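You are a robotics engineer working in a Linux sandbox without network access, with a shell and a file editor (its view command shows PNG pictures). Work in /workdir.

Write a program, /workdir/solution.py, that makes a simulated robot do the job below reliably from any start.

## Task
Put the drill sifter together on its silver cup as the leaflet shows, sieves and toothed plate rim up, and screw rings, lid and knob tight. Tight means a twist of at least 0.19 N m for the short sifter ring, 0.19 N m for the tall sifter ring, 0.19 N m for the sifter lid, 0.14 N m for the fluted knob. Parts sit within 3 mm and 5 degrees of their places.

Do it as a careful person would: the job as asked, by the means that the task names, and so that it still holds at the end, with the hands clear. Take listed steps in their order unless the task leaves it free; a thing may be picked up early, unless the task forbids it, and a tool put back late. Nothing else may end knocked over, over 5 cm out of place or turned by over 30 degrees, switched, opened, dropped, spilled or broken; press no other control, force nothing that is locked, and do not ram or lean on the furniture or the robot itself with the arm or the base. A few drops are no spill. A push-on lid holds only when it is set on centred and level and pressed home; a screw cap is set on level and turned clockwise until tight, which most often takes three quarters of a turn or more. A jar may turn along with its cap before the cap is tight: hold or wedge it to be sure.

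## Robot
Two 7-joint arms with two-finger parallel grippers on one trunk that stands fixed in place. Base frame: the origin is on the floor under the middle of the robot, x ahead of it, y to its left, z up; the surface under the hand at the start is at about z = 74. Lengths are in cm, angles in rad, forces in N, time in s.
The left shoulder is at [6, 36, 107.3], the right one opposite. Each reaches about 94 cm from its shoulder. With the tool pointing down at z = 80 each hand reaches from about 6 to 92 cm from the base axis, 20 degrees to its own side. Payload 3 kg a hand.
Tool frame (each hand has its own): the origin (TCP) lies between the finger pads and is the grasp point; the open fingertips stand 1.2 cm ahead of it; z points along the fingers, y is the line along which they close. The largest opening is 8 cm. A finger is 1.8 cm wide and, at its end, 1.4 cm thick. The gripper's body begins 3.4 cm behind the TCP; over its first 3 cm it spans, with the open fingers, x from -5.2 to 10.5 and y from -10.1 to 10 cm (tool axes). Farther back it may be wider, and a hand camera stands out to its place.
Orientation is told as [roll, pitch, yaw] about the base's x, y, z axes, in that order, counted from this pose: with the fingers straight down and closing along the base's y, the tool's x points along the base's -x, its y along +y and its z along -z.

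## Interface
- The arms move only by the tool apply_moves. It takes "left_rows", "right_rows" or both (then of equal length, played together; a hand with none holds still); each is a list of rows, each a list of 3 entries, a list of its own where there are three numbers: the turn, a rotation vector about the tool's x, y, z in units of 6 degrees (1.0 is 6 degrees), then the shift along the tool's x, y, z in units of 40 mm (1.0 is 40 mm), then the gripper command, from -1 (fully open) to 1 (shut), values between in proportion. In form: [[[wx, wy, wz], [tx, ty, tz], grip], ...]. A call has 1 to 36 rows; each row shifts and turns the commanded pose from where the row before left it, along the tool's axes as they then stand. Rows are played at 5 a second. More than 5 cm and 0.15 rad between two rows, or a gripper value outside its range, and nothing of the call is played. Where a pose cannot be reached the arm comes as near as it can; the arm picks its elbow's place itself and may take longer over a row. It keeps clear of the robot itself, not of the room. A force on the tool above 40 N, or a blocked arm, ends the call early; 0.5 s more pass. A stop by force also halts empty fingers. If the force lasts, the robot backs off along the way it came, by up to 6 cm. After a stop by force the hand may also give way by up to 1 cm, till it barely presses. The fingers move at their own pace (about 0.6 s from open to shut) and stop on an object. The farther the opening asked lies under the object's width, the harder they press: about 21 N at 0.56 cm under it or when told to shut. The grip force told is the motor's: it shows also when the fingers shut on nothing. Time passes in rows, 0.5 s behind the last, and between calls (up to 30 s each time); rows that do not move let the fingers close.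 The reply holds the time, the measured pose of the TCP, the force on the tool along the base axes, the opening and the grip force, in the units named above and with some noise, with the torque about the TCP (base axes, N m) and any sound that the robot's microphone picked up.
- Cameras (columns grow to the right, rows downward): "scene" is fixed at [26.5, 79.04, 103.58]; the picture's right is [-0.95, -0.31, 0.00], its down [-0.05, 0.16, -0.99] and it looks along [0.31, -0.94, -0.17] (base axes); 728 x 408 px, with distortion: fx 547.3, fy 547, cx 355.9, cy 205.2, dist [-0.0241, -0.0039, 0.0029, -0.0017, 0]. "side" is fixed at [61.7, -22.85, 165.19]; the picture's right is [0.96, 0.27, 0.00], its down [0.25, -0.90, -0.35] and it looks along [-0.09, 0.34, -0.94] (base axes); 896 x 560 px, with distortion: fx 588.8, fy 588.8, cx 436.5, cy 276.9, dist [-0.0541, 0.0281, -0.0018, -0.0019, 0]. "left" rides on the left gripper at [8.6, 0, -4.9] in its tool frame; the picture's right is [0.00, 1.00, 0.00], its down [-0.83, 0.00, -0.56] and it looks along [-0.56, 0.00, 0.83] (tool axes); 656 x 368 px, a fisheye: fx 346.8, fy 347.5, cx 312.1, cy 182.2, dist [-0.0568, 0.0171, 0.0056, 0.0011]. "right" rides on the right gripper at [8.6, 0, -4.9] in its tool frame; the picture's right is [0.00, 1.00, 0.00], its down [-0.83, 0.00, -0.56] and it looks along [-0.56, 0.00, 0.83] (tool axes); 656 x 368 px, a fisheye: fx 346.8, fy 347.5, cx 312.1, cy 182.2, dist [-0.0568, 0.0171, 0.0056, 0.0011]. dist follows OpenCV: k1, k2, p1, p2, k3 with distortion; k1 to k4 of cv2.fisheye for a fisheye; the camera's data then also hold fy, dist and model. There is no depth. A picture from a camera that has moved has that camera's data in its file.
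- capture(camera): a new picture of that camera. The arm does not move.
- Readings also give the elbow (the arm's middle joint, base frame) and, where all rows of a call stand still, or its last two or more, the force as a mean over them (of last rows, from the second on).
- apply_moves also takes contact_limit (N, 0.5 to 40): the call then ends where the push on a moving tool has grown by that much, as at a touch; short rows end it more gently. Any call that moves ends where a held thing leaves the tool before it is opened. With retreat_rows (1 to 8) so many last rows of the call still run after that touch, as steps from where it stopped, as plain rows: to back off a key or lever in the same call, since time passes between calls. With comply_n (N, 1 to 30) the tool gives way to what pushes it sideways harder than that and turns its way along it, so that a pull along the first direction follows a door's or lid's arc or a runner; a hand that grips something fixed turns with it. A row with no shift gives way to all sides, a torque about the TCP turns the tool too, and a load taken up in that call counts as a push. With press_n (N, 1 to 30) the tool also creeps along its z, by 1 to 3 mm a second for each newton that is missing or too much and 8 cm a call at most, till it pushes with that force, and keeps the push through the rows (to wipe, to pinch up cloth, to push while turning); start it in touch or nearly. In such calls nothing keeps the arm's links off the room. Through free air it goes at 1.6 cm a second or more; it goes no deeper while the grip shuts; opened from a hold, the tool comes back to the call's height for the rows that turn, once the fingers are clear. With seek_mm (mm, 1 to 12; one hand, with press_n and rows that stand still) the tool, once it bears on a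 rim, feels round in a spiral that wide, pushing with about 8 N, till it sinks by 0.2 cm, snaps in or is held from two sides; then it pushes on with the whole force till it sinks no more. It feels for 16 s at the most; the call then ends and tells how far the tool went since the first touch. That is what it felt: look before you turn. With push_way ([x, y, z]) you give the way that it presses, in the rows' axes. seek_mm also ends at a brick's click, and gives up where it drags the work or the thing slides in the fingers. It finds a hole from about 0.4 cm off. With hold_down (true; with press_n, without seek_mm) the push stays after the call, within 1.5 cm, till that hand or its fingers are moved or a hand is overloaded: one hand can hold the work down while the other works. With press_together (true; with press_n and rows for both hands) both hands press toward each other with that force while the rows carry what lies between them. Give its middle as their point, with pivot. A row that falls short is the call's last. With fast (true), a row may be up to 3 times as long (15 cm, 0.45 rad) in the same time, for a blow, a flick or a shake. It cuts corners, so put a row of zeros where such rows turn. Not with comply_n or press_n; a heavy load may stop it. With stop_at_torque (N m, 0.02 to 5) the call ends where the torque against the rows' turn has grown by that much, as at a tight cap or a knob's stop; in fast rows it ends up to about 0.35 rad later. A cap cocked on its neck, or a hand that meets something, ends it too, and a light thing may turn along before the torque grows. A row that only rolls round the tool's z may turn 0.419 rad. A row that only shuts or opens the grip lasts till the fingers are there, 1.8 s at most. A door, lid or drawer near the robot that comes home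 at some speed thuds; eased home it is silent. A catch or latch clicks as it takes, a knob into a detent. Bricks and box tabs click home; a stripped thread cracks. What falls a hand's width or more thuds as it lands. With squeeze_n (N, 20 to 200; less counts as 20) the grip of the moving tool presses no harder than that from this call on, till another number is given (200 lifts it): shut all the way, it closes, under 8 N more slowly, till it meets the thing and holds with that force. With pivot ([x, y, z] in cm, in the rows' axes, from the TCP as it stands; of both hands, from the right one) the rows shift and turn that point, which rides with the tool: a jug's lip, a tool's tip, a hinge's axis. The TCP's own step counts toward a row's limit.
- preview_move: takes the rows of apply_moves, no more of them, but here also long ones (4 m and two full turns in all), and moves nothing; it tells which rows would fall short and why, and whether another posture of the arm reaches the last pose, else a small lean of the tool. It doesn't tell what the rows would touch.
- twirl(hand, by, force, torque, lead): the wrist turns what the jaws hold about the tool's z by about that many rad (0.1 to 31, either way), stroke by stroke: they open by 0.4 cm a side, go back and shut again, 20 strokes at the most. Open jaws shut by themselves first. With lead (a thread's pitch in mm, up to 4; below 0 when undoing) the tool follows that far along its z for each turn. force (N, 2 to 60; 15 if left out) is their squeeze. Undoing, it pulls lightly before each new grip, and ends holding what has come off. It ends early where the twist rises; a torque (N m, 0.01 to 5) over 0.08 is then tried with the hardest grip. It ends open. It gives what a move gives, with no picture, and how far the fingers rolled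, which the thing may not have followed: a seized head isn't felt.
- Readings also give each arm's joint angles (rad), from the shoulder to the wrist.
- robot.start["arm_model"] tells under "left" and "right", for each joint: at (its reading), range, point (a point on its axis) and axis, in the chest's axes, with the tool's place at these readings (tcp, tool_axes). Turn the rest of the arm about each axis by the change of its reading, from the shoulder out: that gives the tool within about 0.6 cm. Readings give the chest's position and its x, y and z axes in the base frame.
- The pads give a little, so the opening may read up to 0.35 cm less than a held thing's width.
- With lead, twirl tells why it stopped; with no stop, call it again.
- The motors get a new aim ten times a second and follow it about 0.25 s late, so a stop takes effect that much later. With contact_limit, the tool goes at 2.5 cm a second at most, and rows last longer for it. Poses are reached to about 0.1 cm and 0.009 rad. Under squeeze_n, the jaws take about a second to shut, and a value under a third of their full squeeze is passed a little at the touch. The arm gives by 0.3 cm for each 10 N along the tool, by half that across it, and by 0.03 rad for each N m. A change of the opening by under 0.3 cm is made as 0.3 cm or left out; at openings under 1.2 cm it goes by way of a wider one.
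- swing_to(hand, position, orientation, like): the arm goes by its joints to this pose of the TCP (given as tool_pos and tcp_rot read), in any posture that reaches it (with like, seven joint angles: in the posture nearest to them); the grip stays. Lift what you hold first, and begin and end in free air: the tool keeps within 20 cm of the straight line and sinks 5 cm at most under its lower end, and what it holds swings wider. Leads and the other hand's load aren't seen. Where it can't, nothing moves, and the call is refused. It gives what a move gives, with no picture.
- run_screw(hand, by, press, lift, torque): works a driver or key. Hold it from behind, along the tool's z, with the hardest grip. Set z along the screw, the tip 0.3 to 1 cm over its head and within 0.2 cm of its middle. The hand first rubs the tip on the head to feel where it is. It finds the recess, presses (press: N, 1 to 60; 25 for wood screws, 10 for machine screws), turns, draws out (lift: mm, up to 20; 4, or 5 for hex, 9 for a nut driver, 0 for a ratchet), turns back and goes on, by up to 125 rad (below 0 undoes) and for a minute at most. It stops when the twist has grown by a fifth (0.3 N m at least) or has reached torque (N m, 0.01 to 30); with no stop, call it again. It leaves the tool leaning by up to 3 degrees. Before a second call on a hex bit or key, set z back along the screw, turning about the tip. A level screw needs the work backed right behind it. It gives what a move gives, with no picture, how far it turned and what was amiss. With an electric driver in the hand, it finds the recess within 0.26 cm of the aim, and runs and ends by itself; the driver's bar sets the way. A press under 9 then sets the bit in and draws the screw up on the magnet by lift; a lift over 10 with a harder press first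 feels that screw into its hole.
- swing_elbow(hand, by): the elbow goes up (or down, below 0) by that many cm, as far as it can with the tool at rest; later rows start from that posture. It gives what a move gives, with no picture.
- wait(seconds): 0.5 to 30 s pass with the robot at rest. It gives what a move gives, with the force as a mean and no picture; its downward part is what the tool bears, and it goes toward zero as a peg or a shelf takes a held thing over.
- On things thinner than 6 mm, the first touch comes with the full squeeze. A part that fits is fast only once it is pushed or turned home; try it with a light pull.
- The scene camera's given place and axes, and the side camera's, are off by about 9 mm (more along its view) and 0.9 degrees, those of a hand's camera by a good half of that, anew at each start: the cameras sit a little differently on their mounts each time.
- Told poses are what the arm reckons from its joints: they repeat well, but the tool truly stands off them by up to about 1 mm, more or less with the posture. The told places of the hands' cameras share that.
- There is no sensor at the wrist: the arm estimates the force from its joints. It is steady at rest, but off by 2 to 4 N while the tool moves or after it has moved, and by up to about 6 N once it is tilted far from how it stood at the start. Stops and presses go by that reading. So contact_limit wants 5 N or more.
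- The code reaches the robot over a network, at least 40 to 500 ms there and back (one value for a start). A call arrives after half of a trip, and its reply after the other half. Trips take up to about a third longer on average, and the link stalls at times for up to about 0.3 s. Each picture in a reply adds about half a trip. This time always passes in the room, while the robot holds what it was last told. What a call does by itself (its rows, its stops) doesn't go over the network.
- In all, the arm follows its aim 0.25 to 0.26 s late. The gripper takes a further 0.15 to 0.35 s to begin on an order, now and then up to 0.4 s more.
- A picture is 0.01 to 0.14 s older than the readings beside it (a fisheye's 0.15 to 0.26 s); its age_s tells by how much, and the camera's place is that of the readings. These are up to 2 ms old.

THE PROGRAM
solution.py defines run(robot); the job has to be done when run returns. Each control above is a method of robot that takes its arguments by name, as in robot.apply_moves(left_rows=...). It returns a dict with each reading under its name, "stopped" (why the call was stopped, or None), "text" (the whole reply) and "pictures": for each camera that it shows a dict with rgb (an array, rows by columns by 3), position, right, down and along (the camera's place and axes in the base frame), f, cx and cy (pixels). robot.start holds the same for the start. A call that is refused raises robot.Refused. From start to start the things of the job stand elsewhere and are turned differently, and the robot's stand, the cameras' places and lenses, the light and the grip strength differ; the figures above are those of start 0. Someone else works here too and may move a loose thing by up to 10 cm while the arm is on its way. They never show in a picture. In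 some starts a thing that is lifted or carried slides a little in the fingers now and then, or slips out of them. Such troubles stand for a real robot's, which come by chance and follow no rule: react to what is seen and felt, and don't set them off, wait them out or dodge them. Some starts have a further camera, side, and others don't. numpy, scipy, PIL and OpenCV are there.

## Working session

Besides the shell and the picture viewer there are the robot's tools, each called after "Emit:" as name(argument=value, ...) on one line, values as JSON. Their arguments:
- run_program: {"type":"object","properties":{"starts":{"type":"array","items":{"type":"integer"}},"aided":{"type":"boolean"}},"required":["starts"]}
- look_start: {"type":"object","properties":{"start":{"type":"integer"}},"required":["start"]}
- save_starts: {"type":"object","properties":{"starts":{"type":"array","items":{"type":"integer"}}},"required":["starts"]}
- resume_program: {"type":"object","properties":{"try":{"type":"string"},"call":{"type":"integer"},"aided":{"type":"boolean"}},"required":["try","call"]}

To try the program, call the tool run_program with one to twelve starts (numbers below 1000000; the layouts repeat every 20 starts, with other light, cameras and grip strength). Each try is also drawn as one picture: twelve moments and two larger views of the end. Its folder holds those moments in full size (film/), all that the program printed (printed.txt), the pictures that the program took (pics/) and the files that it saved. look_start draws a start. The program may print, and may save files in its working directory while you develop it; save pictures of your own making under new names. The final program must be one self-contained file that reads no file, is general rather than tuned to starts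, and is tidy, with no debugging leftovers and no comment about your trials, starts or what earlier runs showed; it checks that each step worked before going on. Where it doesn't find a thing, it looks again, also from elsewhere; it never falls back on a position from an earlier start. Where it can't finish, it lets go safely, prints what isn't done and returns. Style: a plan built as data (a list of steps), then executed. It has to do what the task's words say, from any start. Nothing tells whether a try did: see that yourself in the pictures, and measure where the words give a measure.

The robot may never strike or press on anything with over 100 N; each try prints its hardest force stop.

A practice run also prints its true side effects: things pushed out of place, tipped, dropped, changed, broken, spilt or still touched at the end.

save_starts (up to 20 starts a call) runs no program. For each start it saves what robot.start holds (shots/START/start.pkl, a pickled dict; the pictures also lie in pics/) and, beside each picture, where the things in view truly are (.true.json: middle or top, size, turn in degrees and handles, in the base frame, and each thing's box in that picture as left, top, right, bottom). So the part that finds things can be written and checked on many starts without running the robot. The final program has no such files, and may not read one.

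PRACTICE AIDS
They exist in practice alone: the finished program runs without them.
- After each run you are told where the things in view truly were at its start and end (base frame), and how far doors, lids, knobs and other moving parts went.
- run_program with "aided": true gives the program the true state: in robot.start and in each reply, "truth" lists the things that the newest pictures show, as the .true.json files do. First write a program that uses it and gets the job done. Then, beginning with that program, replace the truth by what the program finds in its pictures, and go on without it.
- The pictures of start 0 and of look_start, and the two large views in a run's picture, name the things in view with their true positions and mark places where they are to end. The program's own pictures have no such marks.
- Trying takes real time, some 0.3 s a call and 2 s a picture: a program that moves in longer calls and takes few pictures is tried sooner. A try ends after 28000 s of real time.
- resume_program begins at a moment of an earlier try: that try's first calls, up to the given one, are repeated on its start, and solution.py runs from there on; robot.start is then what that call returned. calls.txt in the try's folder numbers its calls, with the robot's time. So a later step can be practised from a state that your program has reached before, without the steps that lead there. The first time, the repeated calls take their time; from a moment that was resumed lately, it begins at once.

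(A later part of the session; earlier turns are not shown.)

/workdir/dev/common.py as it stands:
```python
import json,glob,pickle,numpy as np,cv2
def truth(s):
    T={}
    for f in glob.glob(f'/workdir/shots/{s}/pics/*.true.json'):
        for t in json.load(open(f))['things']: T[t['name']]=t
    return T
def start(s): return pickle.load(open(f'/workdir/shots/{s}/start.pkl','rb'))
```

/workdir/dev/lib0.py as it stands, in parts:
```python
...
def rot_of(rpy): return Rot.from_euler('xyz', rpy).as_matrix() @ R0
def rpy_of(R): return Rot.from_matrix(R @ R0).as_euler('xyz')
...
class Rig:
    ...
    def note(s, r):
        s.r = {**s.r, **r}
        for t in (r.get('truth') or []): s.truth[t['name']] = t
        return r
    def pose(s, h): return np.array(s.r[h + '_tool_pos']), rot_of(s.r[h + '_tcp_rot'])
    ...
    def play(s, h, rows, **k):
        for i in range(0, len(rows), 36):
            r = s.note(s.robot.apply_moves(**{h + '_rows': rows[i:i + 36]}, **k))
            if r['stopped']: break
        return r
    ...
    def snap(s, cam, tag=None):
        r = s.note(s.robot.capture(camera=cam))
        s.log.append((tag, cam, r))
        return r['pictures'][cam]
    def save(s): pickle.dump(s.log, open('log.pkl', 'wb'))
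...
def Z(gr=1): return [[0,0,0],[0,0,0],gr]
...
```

```bash
cd /workdir; cat dev/e5.py; cat dev/e4.py | head -200
```

```text
def run(robot):
    g = Rig(robot); h='right'; cup='sifter cup'
    K,L,T,S,F='fluted knob','sifter lid','tall sifter ring','short sifter ring','fine sieve'
    g.go('left',[35,48,108],down(0))
    def s(tag,n,b):
        r=g.r; t=g.truth[n]; u=g.truth[b]
        print(tag,r['right_tool_pos'],r['right_wrist_force'],t['centre'][:2],t['foot_top_z'][0],'t',t['tilt'],'base',u['centre'][:2],u['tilt'],'rel',rel(g,n,b),'S' if r['stopped'] else '', *[l for l in r['text'].split('\n') if 'sound' in l or 'reach' in l])
    def pick(n,zg,w):
        c=g.truth[n]['centre']; 
        g.go(h,[c[0],c[1],84],down(0),grip=opening(w)); g.go(h,[c[0],c[1],74+zg+1.5],down(0));g.go(h,[c[0],c[1],74+zg],down(0),still=1)
        g.go(h,grip=1); g.go(h,[c[0],c[1],82],down(0)); return c
    def put(c,zg):
        g.go(h,[c[0],c[1],82],down(0)); g.go(h,[c[0],c[1],74+zg+.05],down(0),step=2); g.go(h,grip=-.9); g.go(h,[c[0],c[1],84],down(0))
    def test(n,b,zg,w,top,offs,screw):
        c=pick(n,zg,w)
        for o in offs:
            k=np.array(g.truth[b]['centre'][:2])
            g.go(h,[k[0]+o,k[1],74+top+zg+.4],down(0),still=1)
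            p,R=g.pose(h); d=k+[o,0]-p[:2]
            g.play(h,[[[0,0,0],[-d[0]/4,d[1]/4,0],1],Z()]); s(f'{o} over',n,b)
            g.play(h,[dz(.15)]*12,contact_limit=6); s('   down',n,b)
            g.play(h,[dz(.25)]*2+[Z()]); s('   press',n,b)
            if screw:
                g.play(h,turn(1.2,1,step=.25)+[Z()]); s('   turn',n,b)
                g.play(h,turn(-1.6,1,step=.25)); g.play(h,turn(.4,1,step=.25)[:0]+[dz(-.25)]*2); 
            g.play(h,[dz(-.5)]*3+[Z()]); s('   up',n,b)
        put(c,zg)
    test(F,cup,1.9,6,4.1,(.1,.2,.3),False)
    test(K,L,1.8,5,2.8,(.1,.2,.3),True)
    test(S,cup,2.2,7.6,4.1,(.15,.3),True)
    c=pick(cup,2.6,7.8); put([c[0]-3,c[1]-13],2.6)
def run(robot):
    g = Rig(robot); h='right'; cup='sifter cup'
    K,L,T,S='fluted knob','sifter lid','tall sifter ring','short sifter ring'
    def s(tag):
        r=g.r
        print(tag,r['right_tool_pos'],r['right_tcp_rot'][2],r['right_wrist_force'],r['right_moment'][2],r['right_width'],g.truth[K]['foot_top_z'][0],'rel',rel(g,K,L),rel(g,L,T),rel(g,T,S),rel(g,S,cup),g.truth[cup]['yaw'],g.truth[cup]['tilt'],r['stopped'] or '', *[l for l in r['text'].split('\n') if 'sound' in l or 'reach' in l])
    s('start')
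    op=opening(3.8);d=.5
    for k in range(4):
        g.play(h,[Z(1)]); g.play(h,[dz(d/2)]*2+turn(3.14,1,step=.25)+[Z()]); s('  turn')
        g.play(h,[dz(-d/2)]*2+[Z(op)]+turn(-3.14,op,step=.4)+[dz(.04,op)])
    g.play(h,[Z(1)])
    for d in (.5,.3,.3,.3):
        g.play(h,[dz(d/2)]*2+[Z()]); 
        for k in range(2):
            g.play(h,turn(.4,1,step=.08)); s('   knob')
    g.play(h,[dz(-.45)]*3+[Z()]); s('unpress')
    op=opening(4.0)
    g.play(h,[Z(op)]+turn(-3.2,op,step=.4)+[Z(op)]); s('back')
    g.play(h,[dz(.1,op)]*12,contact_limit=6); s('touch')
    for d in (.5,.4,.4,.35):
        g.play(h,[dz(d/2,op)]*2+[Z(op)]); 
        for k in range(2):
            g.play(h,turn(.4,op,step=.08)); s('   lid')
    g.play(h,[dz(-.55,op)]*3+[Z(op)]); s('unpress')
    g.play(h,[dz(-3,op)]+[Z(op)]); 
```

```bash
cd /workdir; cat > /tmp/v.py <<'E'
import pickle,cv2,numpy as np,sys
L=pickle.load(open(sys.argv[1],'rb'))
print([(i,t,c) for i,(t,c,r) in enumerate(L)])
idx=[int(a) for a in sys.argv[2:]] or range(len(L))
ims=[L[i][2]['pictures'][L[i][1]]['rgb'] for i in idx if L[i][1] in('left','right')]
while len(ims)%3: ims.append(np.zeros_like(ims[0]))
im=np.vstack([np.hstack(ims[i:i+3]) for i in range(0,len(ims),3)])
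cv2.imwrite('/workdir/view/a.png',im[:,:,::-1])
E
python /tmp/v.py runs/002_start0/log.pkl; ls start0/pics; ls shots/3 shots/3/pics
```

```text
[(0, 'leaf', 'right'), (1, 'leaf', 'right'), (2, 'leaf', 'right'), (3, 'fine sieve', 'right'), (4, 'coarse sieve', 'right'), (5, 'toothed plate', 'right'), (6, 'sifter lid', 'right'), (7, 'tall sifter ring', 'right'), (8, 'short sifter ring', 'right'), (9, 'fluted knob', 'right'), (10, 'cup', 'left')]
000_left.json
000_left.png
000_right.json
000_right.png
000_scene.json
000_scene.png
000_side.json
000_side.png
shots/3:
pics
start.pkl

shots/3/pics:
000_left.json
000_left.png
000_left.true.json
000_right.json
000_right.png
000_right.true.json
000_scene.json
000_scene.png
000_scene.true.json
000_side.json
000_side.png
000_side.true.json
```

View /workdir/view/a.png

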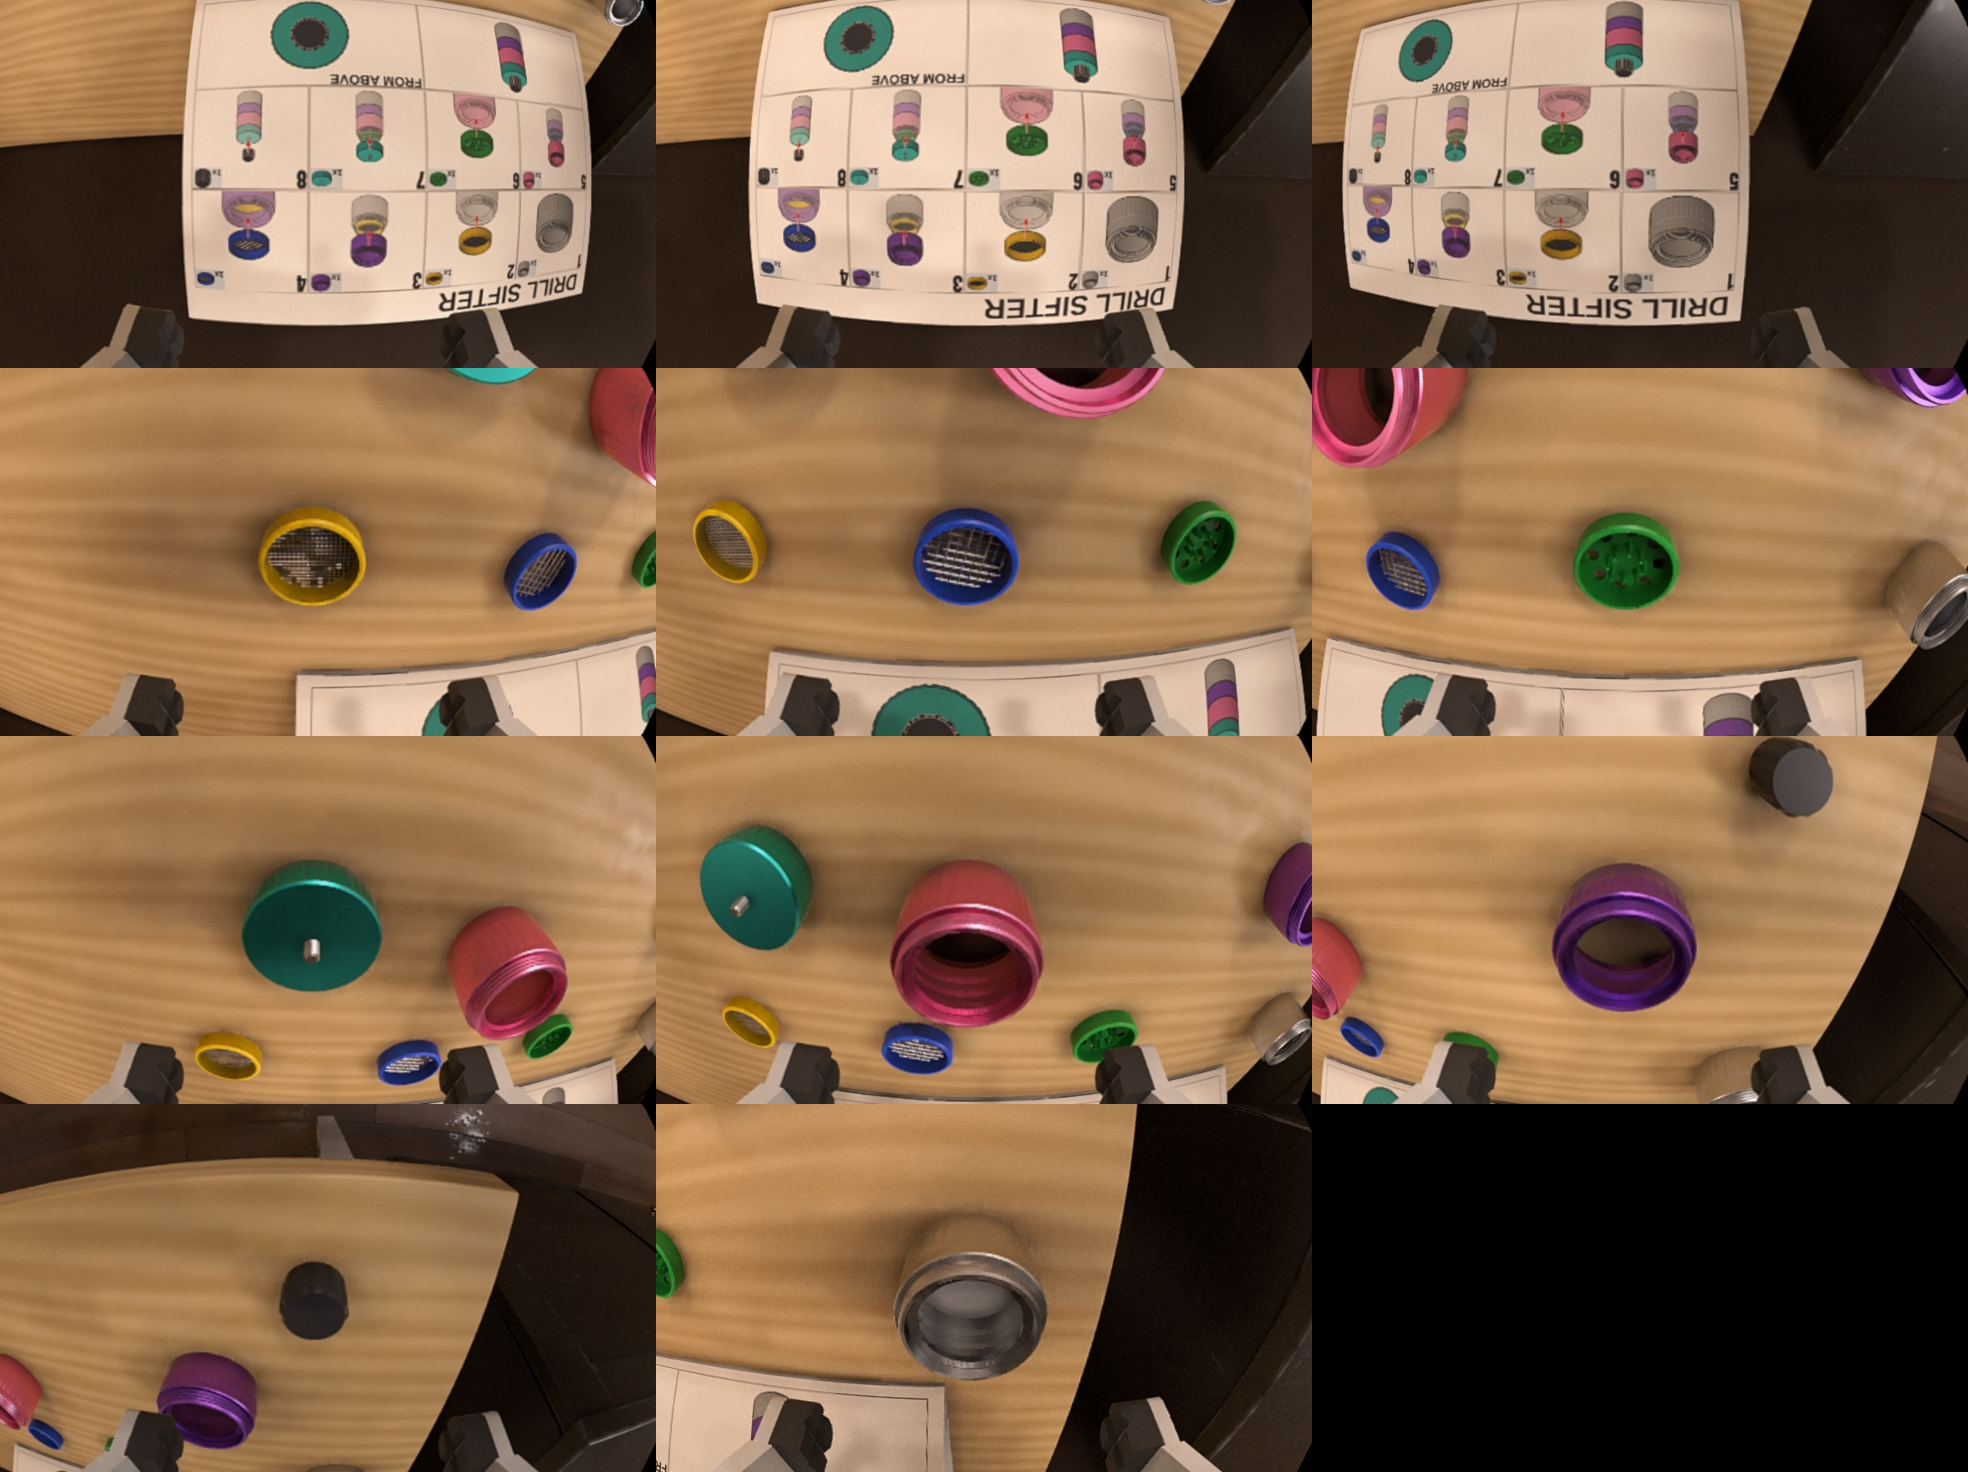

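```bash
cd /workdir; python /tmp/v.py runs/015_start5/log.pkl; cp view/a.png view/b.png;  python /tmp/v.py runs/003_start5/log.pkl; python - <<'E'
import sys; sys.path.insert(0,'/workdir/dev')
from common import *
for s in range(20):
    T=truth(s); st=start(s)
    print(s, list(st['pictures']), ' '.join(f"{n.replace('sifter ','')[:5]}({t['centre'][0]:.0f},{t['centre'][1]:.0f})" for n,t in sorted(T.items()) if 'centre' in t and 'shirt' not in n))
print(set(n for s in range(20) for n in truth(s)))
E
```

```text
[(0, 'coarse sieve', 'right'), (1, 'coarse sieve', 'right'), (2, 'tall sifter ring', 'right'), (3, 'tall sifter ring', 'right'), (4, 'toothed plate', 'right'), (5, 'toothed plate', 'right'), (6, 'sifter lid', 'right'), (7, 'sifter lid', 'right'), (8, 'fluted knob', 'right'), (9, 'fluted knob', 'right'), (10, 'end', 'right')]
[(0, 'held', 'right'), (1, 'over', 'right'), (2, 'placed', 'right'), (3, 'held', 'right'), (4, 'over', 'right'), (5, 'on', 'right'), (6, 'on', 'right')]
0 ['scene', 'right', 'left', 'side'] coars(64,-6) fine (64,-18) flute(45,22) leafl(82,2) short(52,16) cup(65,24) lid(53,-13) tall (55,-3) tooth(64,5)
1 ['scene', 'right', 'left', 'side'] coars(46,10) fine (51,-24) flute(40,-2) leafl(70,-2) short(51,-5) cup(54,4) lid(33,-28) tall (50,20) tooth(36,19)
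2 ['scene', 'right', 'left', 'side'] coars(67,22) fine (51,34) flute(59,36) leafl(82,19) short(60,-7) cup(50,9) lid(64,4) tall (58,25) tooth(53,18)
3 ['scene', 'right', 'left', 'side'] coars(54,7) fine (71,10) flute(59,25) leafl(87,10) short(65,-13) cup(68,18) lid(51,24) tall (73,37) tooth(54,36)
4 ['scene', 'right', 'left', 'side'] coars(67,17) fine (53,14) flute(59,8) leafl(85,6) short(52,-4) cup(53,-18) lid(62,-9) tall (66,25) tooth(67,6)
5 ['scene', 'right', 'left', 'side'] coars(45,-16) fine (53,-3) flute(40,3) leafl(76,8) short(40,-5) cup(54,6) lid(52,-24) tall (44,18) tooth(58,20)
6 ['scene', 'right', 'left', 'side'] coars(46,12) fine (50,-14) flute(58,-13) leafl(80,-7) short(62,-4) cup(55,13) lid(46,-26) tall (49,3) tooth(62,6)
7 ['scene', 'right', 'left', 'side'] coars(55,22) fine (50,-15) flute(61,5) leafl(77,5) short(44,23) cup(43,6) lid(47,-5) tall (61,14) tooth(55,31)
8 ['scene', 'right', 'left', 'side'] coars(37,32) fine (39,14) flute(40,-14) leafl(72,13) short(40,5) cup(55,8) lid(48,-8) tall (50,34) tooth(50,18)
9 ['scene', 'right', 'left', 'side'] coars(68,32) fine (65,-6) flute(61,29) leafl(86,15) short(66,-20) cup(54,-4) lid(55,20) tall (69,18) tooth(59,9)
10 ['scene', 'right', 'left', 'side'] coars(68,28) fine (51,8) flute(54,-6) short(64,-7) cup(60,15) lid(59,-20) tall (66,6) tooth(50,29)
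11 ['scene', 'right', 'left', 'side'] coars(57,22) fine (55,-23) flute(47,9) leafl(83,8) short(62,1) cup(64,-8) lid(53,-5) tall (55,11) tooth(66,16)
12 ['scene', 'right', 'left', 'side'] coars(71,21) fine (64,-18) flute(64,18) leafl(86,8) short(51,7) cup(56,-5) lid(55,-25) tall (52,24) tooth(66,2)
13 ['scene', 'right', 'left', 'side'] coars(51,20) fine (40,5) flute(48,14) leafl(77,0) short(62,11) cup(51,-17) lid(51,7) tall (60,21) tooth(40,14)
14 ['scene', 'right', 'left', 'side'] coars(65,-6) fine (51,-4) flute(73,8) short(62,2) cup(55,17) lid(59,-15) tall (73,23) tooth(54,26)
15 ['scene', 'right', 'left', 'side'] coars(57,7) fine (63,-14) flute(56,-6) leafl(77,-1) short(57,16) cup(64,-31) lid(56,-17) tall (62,25) tooth(48,3)
16 ['scene', 'right', 'left', 'side'] coars(42,16) fine (74,-24) flute(68,5) leafl(82,3) short(47,-7) cup(60,-16) lid(55,3) tall (52,16) tooth(62,12)
17 ['scene', 'right', 'left', 'side'] coars(63,38) fine (64,-18) flute(70,-3) leafl(86,13) short(54,-2) cup(68,19) lid(59,22) tall (64,30) tooth(63,6)
18 ['scene', 'right', 'left', 'side'] coars(63,-7) fine (64,-22) flute(64,6) leafl(80,-10) short(46,17) cup(55,-5) lid(52,-32) tall (66,20) tooth(45,4)
19 ['scene', 'right', 'left', 'side'] coars(68,11) fine (66,2) flute(60,17) leafl(87,13) short(53,33) cup(57,-5) lid(52,5) tall (67,20) tooth(69,30)
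{'leaflet', 'short sifter ring', 'sifter cup', 'toothed plate', 'coarse sieve', 'teal t-shirt', 'tall sifter ring', 'fine sieve', 'fluted knob', 'sifter lid'}
```

View /workdir/view/a.png

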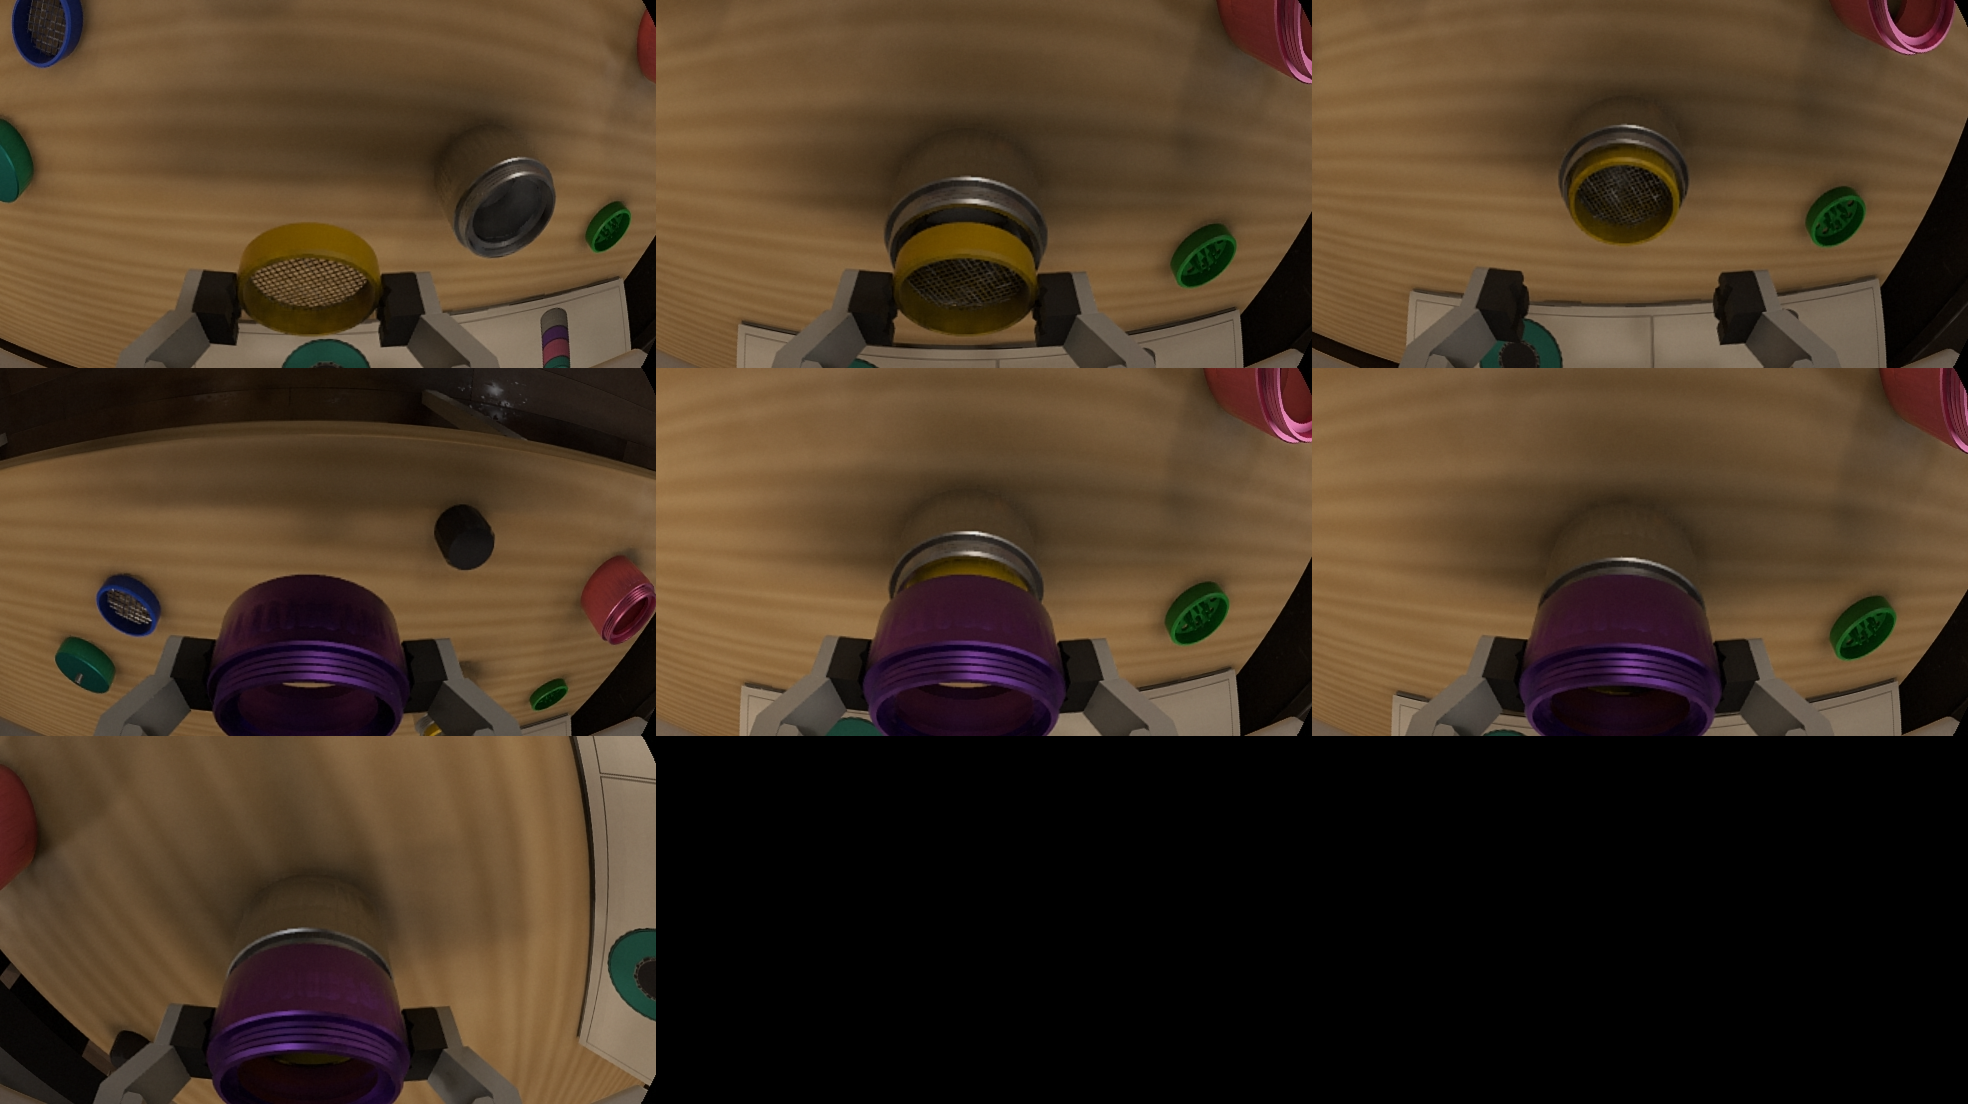

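View /workdir/view/b.png

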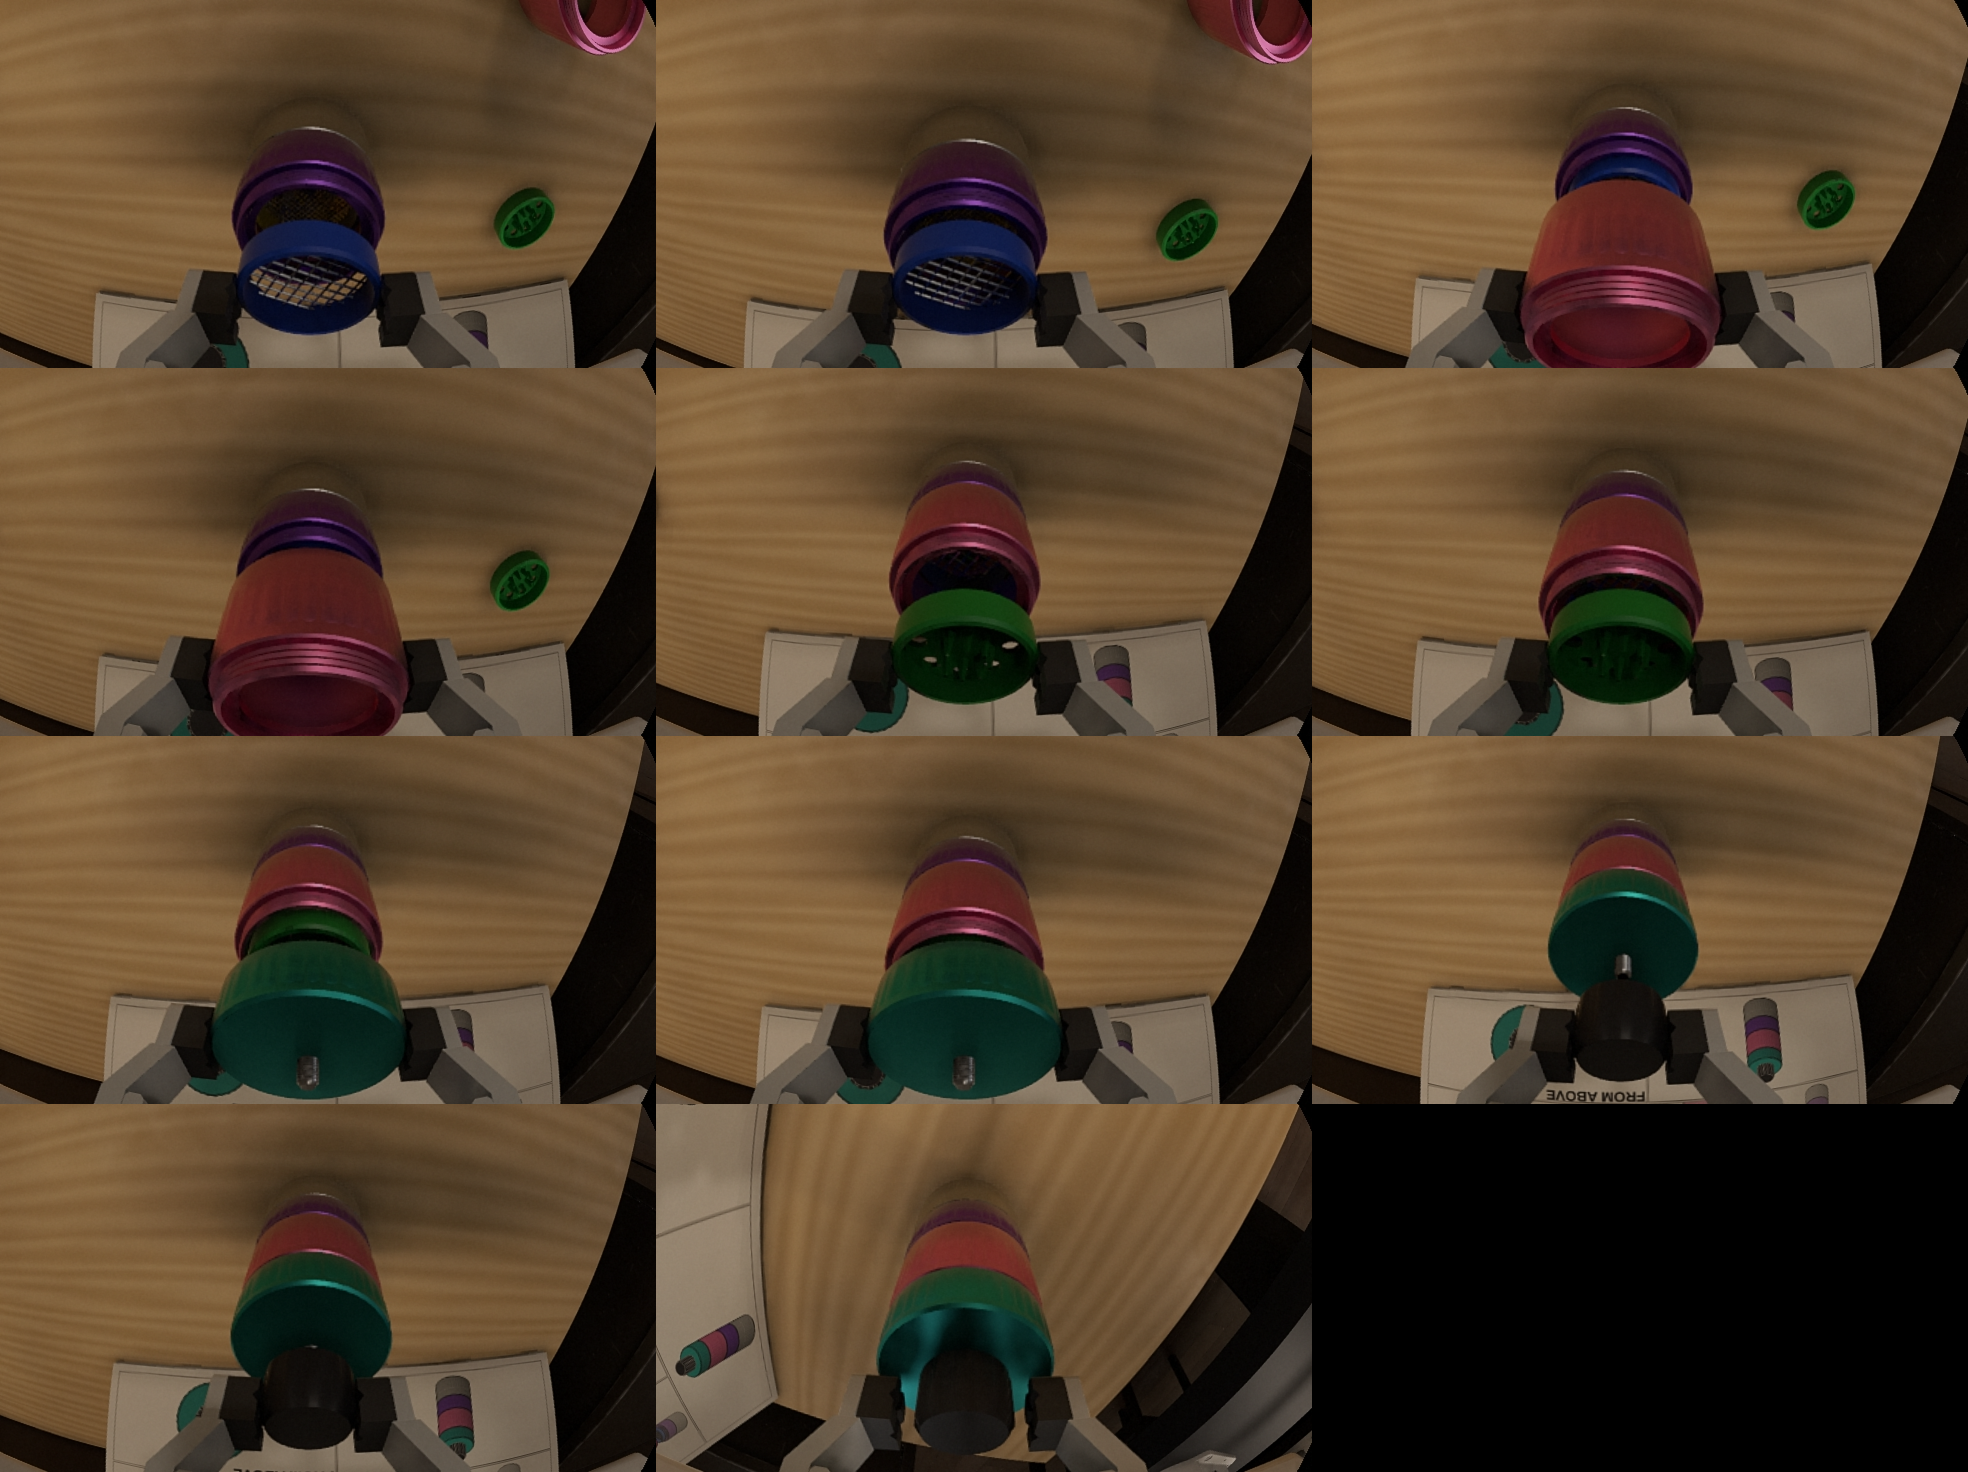

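```bash
cd /workdir; cat > dev/e6.py <<'E'
SH={'left':np.array([6,36.]),'right':np.array([6,-36.])}
class H:
    def __init__(s,g,n):
        s.g=g;s.n=n; s.p,s.R=g.pose(n); s.e=rpy_of(s.R); s.grip=-1.
    def rows(s,p,e,n=None,still=1):
        p=np.array(p,float);e=np.array(e,float)
        n=n or max(1,int(np.ceil(max(np.linalg.norm(p-s.p)/4.5,np.linalg.norm(e-s.e)/.14))))
        out=[];p0,e0=s.p.copy(),s.e.copy()
        for i in range(1,n+1):
            q=p0+(p-p0)*i/n; R=rot_of(e0+(e-e0)*i/n)
            out.append([(Rot.from_matrix(s.R.T@R).as_rotvec()/np.radians(6)).tolist(),(s.R.T@(q-s.p)/4).tolist(),s.grip])
            s.p,s.R=q,R
        s.e=e
        return out+[Z(s.grip)]*still
    def err(s,tag):
        p,R=s.g.pose(s.n)
        print(s.n,tag,'dp',np.round(p-s.p,2),'dr',np.round(Rot.from_matrix(R@s.R.T).as_rotvec(),3),s.g.r['stopped'] or '',*[l for l in s.g.r['text'].split('\n') if 'sound' in l or 'reach' in l])
    def go(s,p,e,tag='',**k):
        s.g.play(s.n,s.rows(p,e,**k)); s.err(tag)
def run(robot):
    g=Rig(robot); L,R=H(g,'left'),H(g,'right'); rng=np.random.default_rng(int(abs(g.r['left_tool_pos'][0])*100))
    g.note(robot.apply_moves(left_rows=L.rows([46.5,18,108.6],[0,.33,0],8),right_rows=R.rows([46.5,-18,108.6],[0,.33,0],8))); L.err('sv');R.err('sv')
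    g.snap('left','survey'); g.snap('right','survey')
    names=[n for n in g.truth if 'leaf' not in n and 'shirt' not in n]
    names.sort(key=lambda n:g.truth[n]['centre'][1])
    for h,o,part,sg in ((R,L,names[:4],1),(L,R,names[4:],-1)):
        o.go([35,48*sg,108],[0,0,0],'park')
        part=[n for n in part if np.linalg.norm(np.array(g.truth[n]['centre'][:2])-SH[h.n])<75]
        first=True
        part.sort(key=lambda n:('cup' in n or 'knob' in n,g.truth[n]['centre'][0]))
        for n in part:
            c=np.array(g.truth[n]['centre'][:2])
            if first:
                h.go([*c,92],[0,0,0],n); g.snap(h.n,'cal '+n)
                for yaw,z in ((-1.2,82),(1.2,82)):
                    h.go([*c,z],[0,0,yaw],n); g.snap(h.n,'cal '+n)
                h.go([*c,82],[0,0,0],n); g.snap(h.n,'cal '+n)
                for k in range(2):
                    p,Rm=g.pose(h.n); h.go(h.p+([*c,82]-p),h.e-rpy_of(Rm),'fix'); print('   miss',np.round(g.pose(h.n)[0]-[*c,82],2),g.r[h.n+'_tcp_rot'])
                first=False
            else:
                h.go([*c,82],[0,0,rng.uniform(-.8,.8)],n); g.snap(h.n,'look '+n)
        h.go(h.p+[0,0,10],h.e,'up')
    g.save()
E
cat dev/lib0.py dev/e6.py > solution.py
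```

```text
(no output)
```

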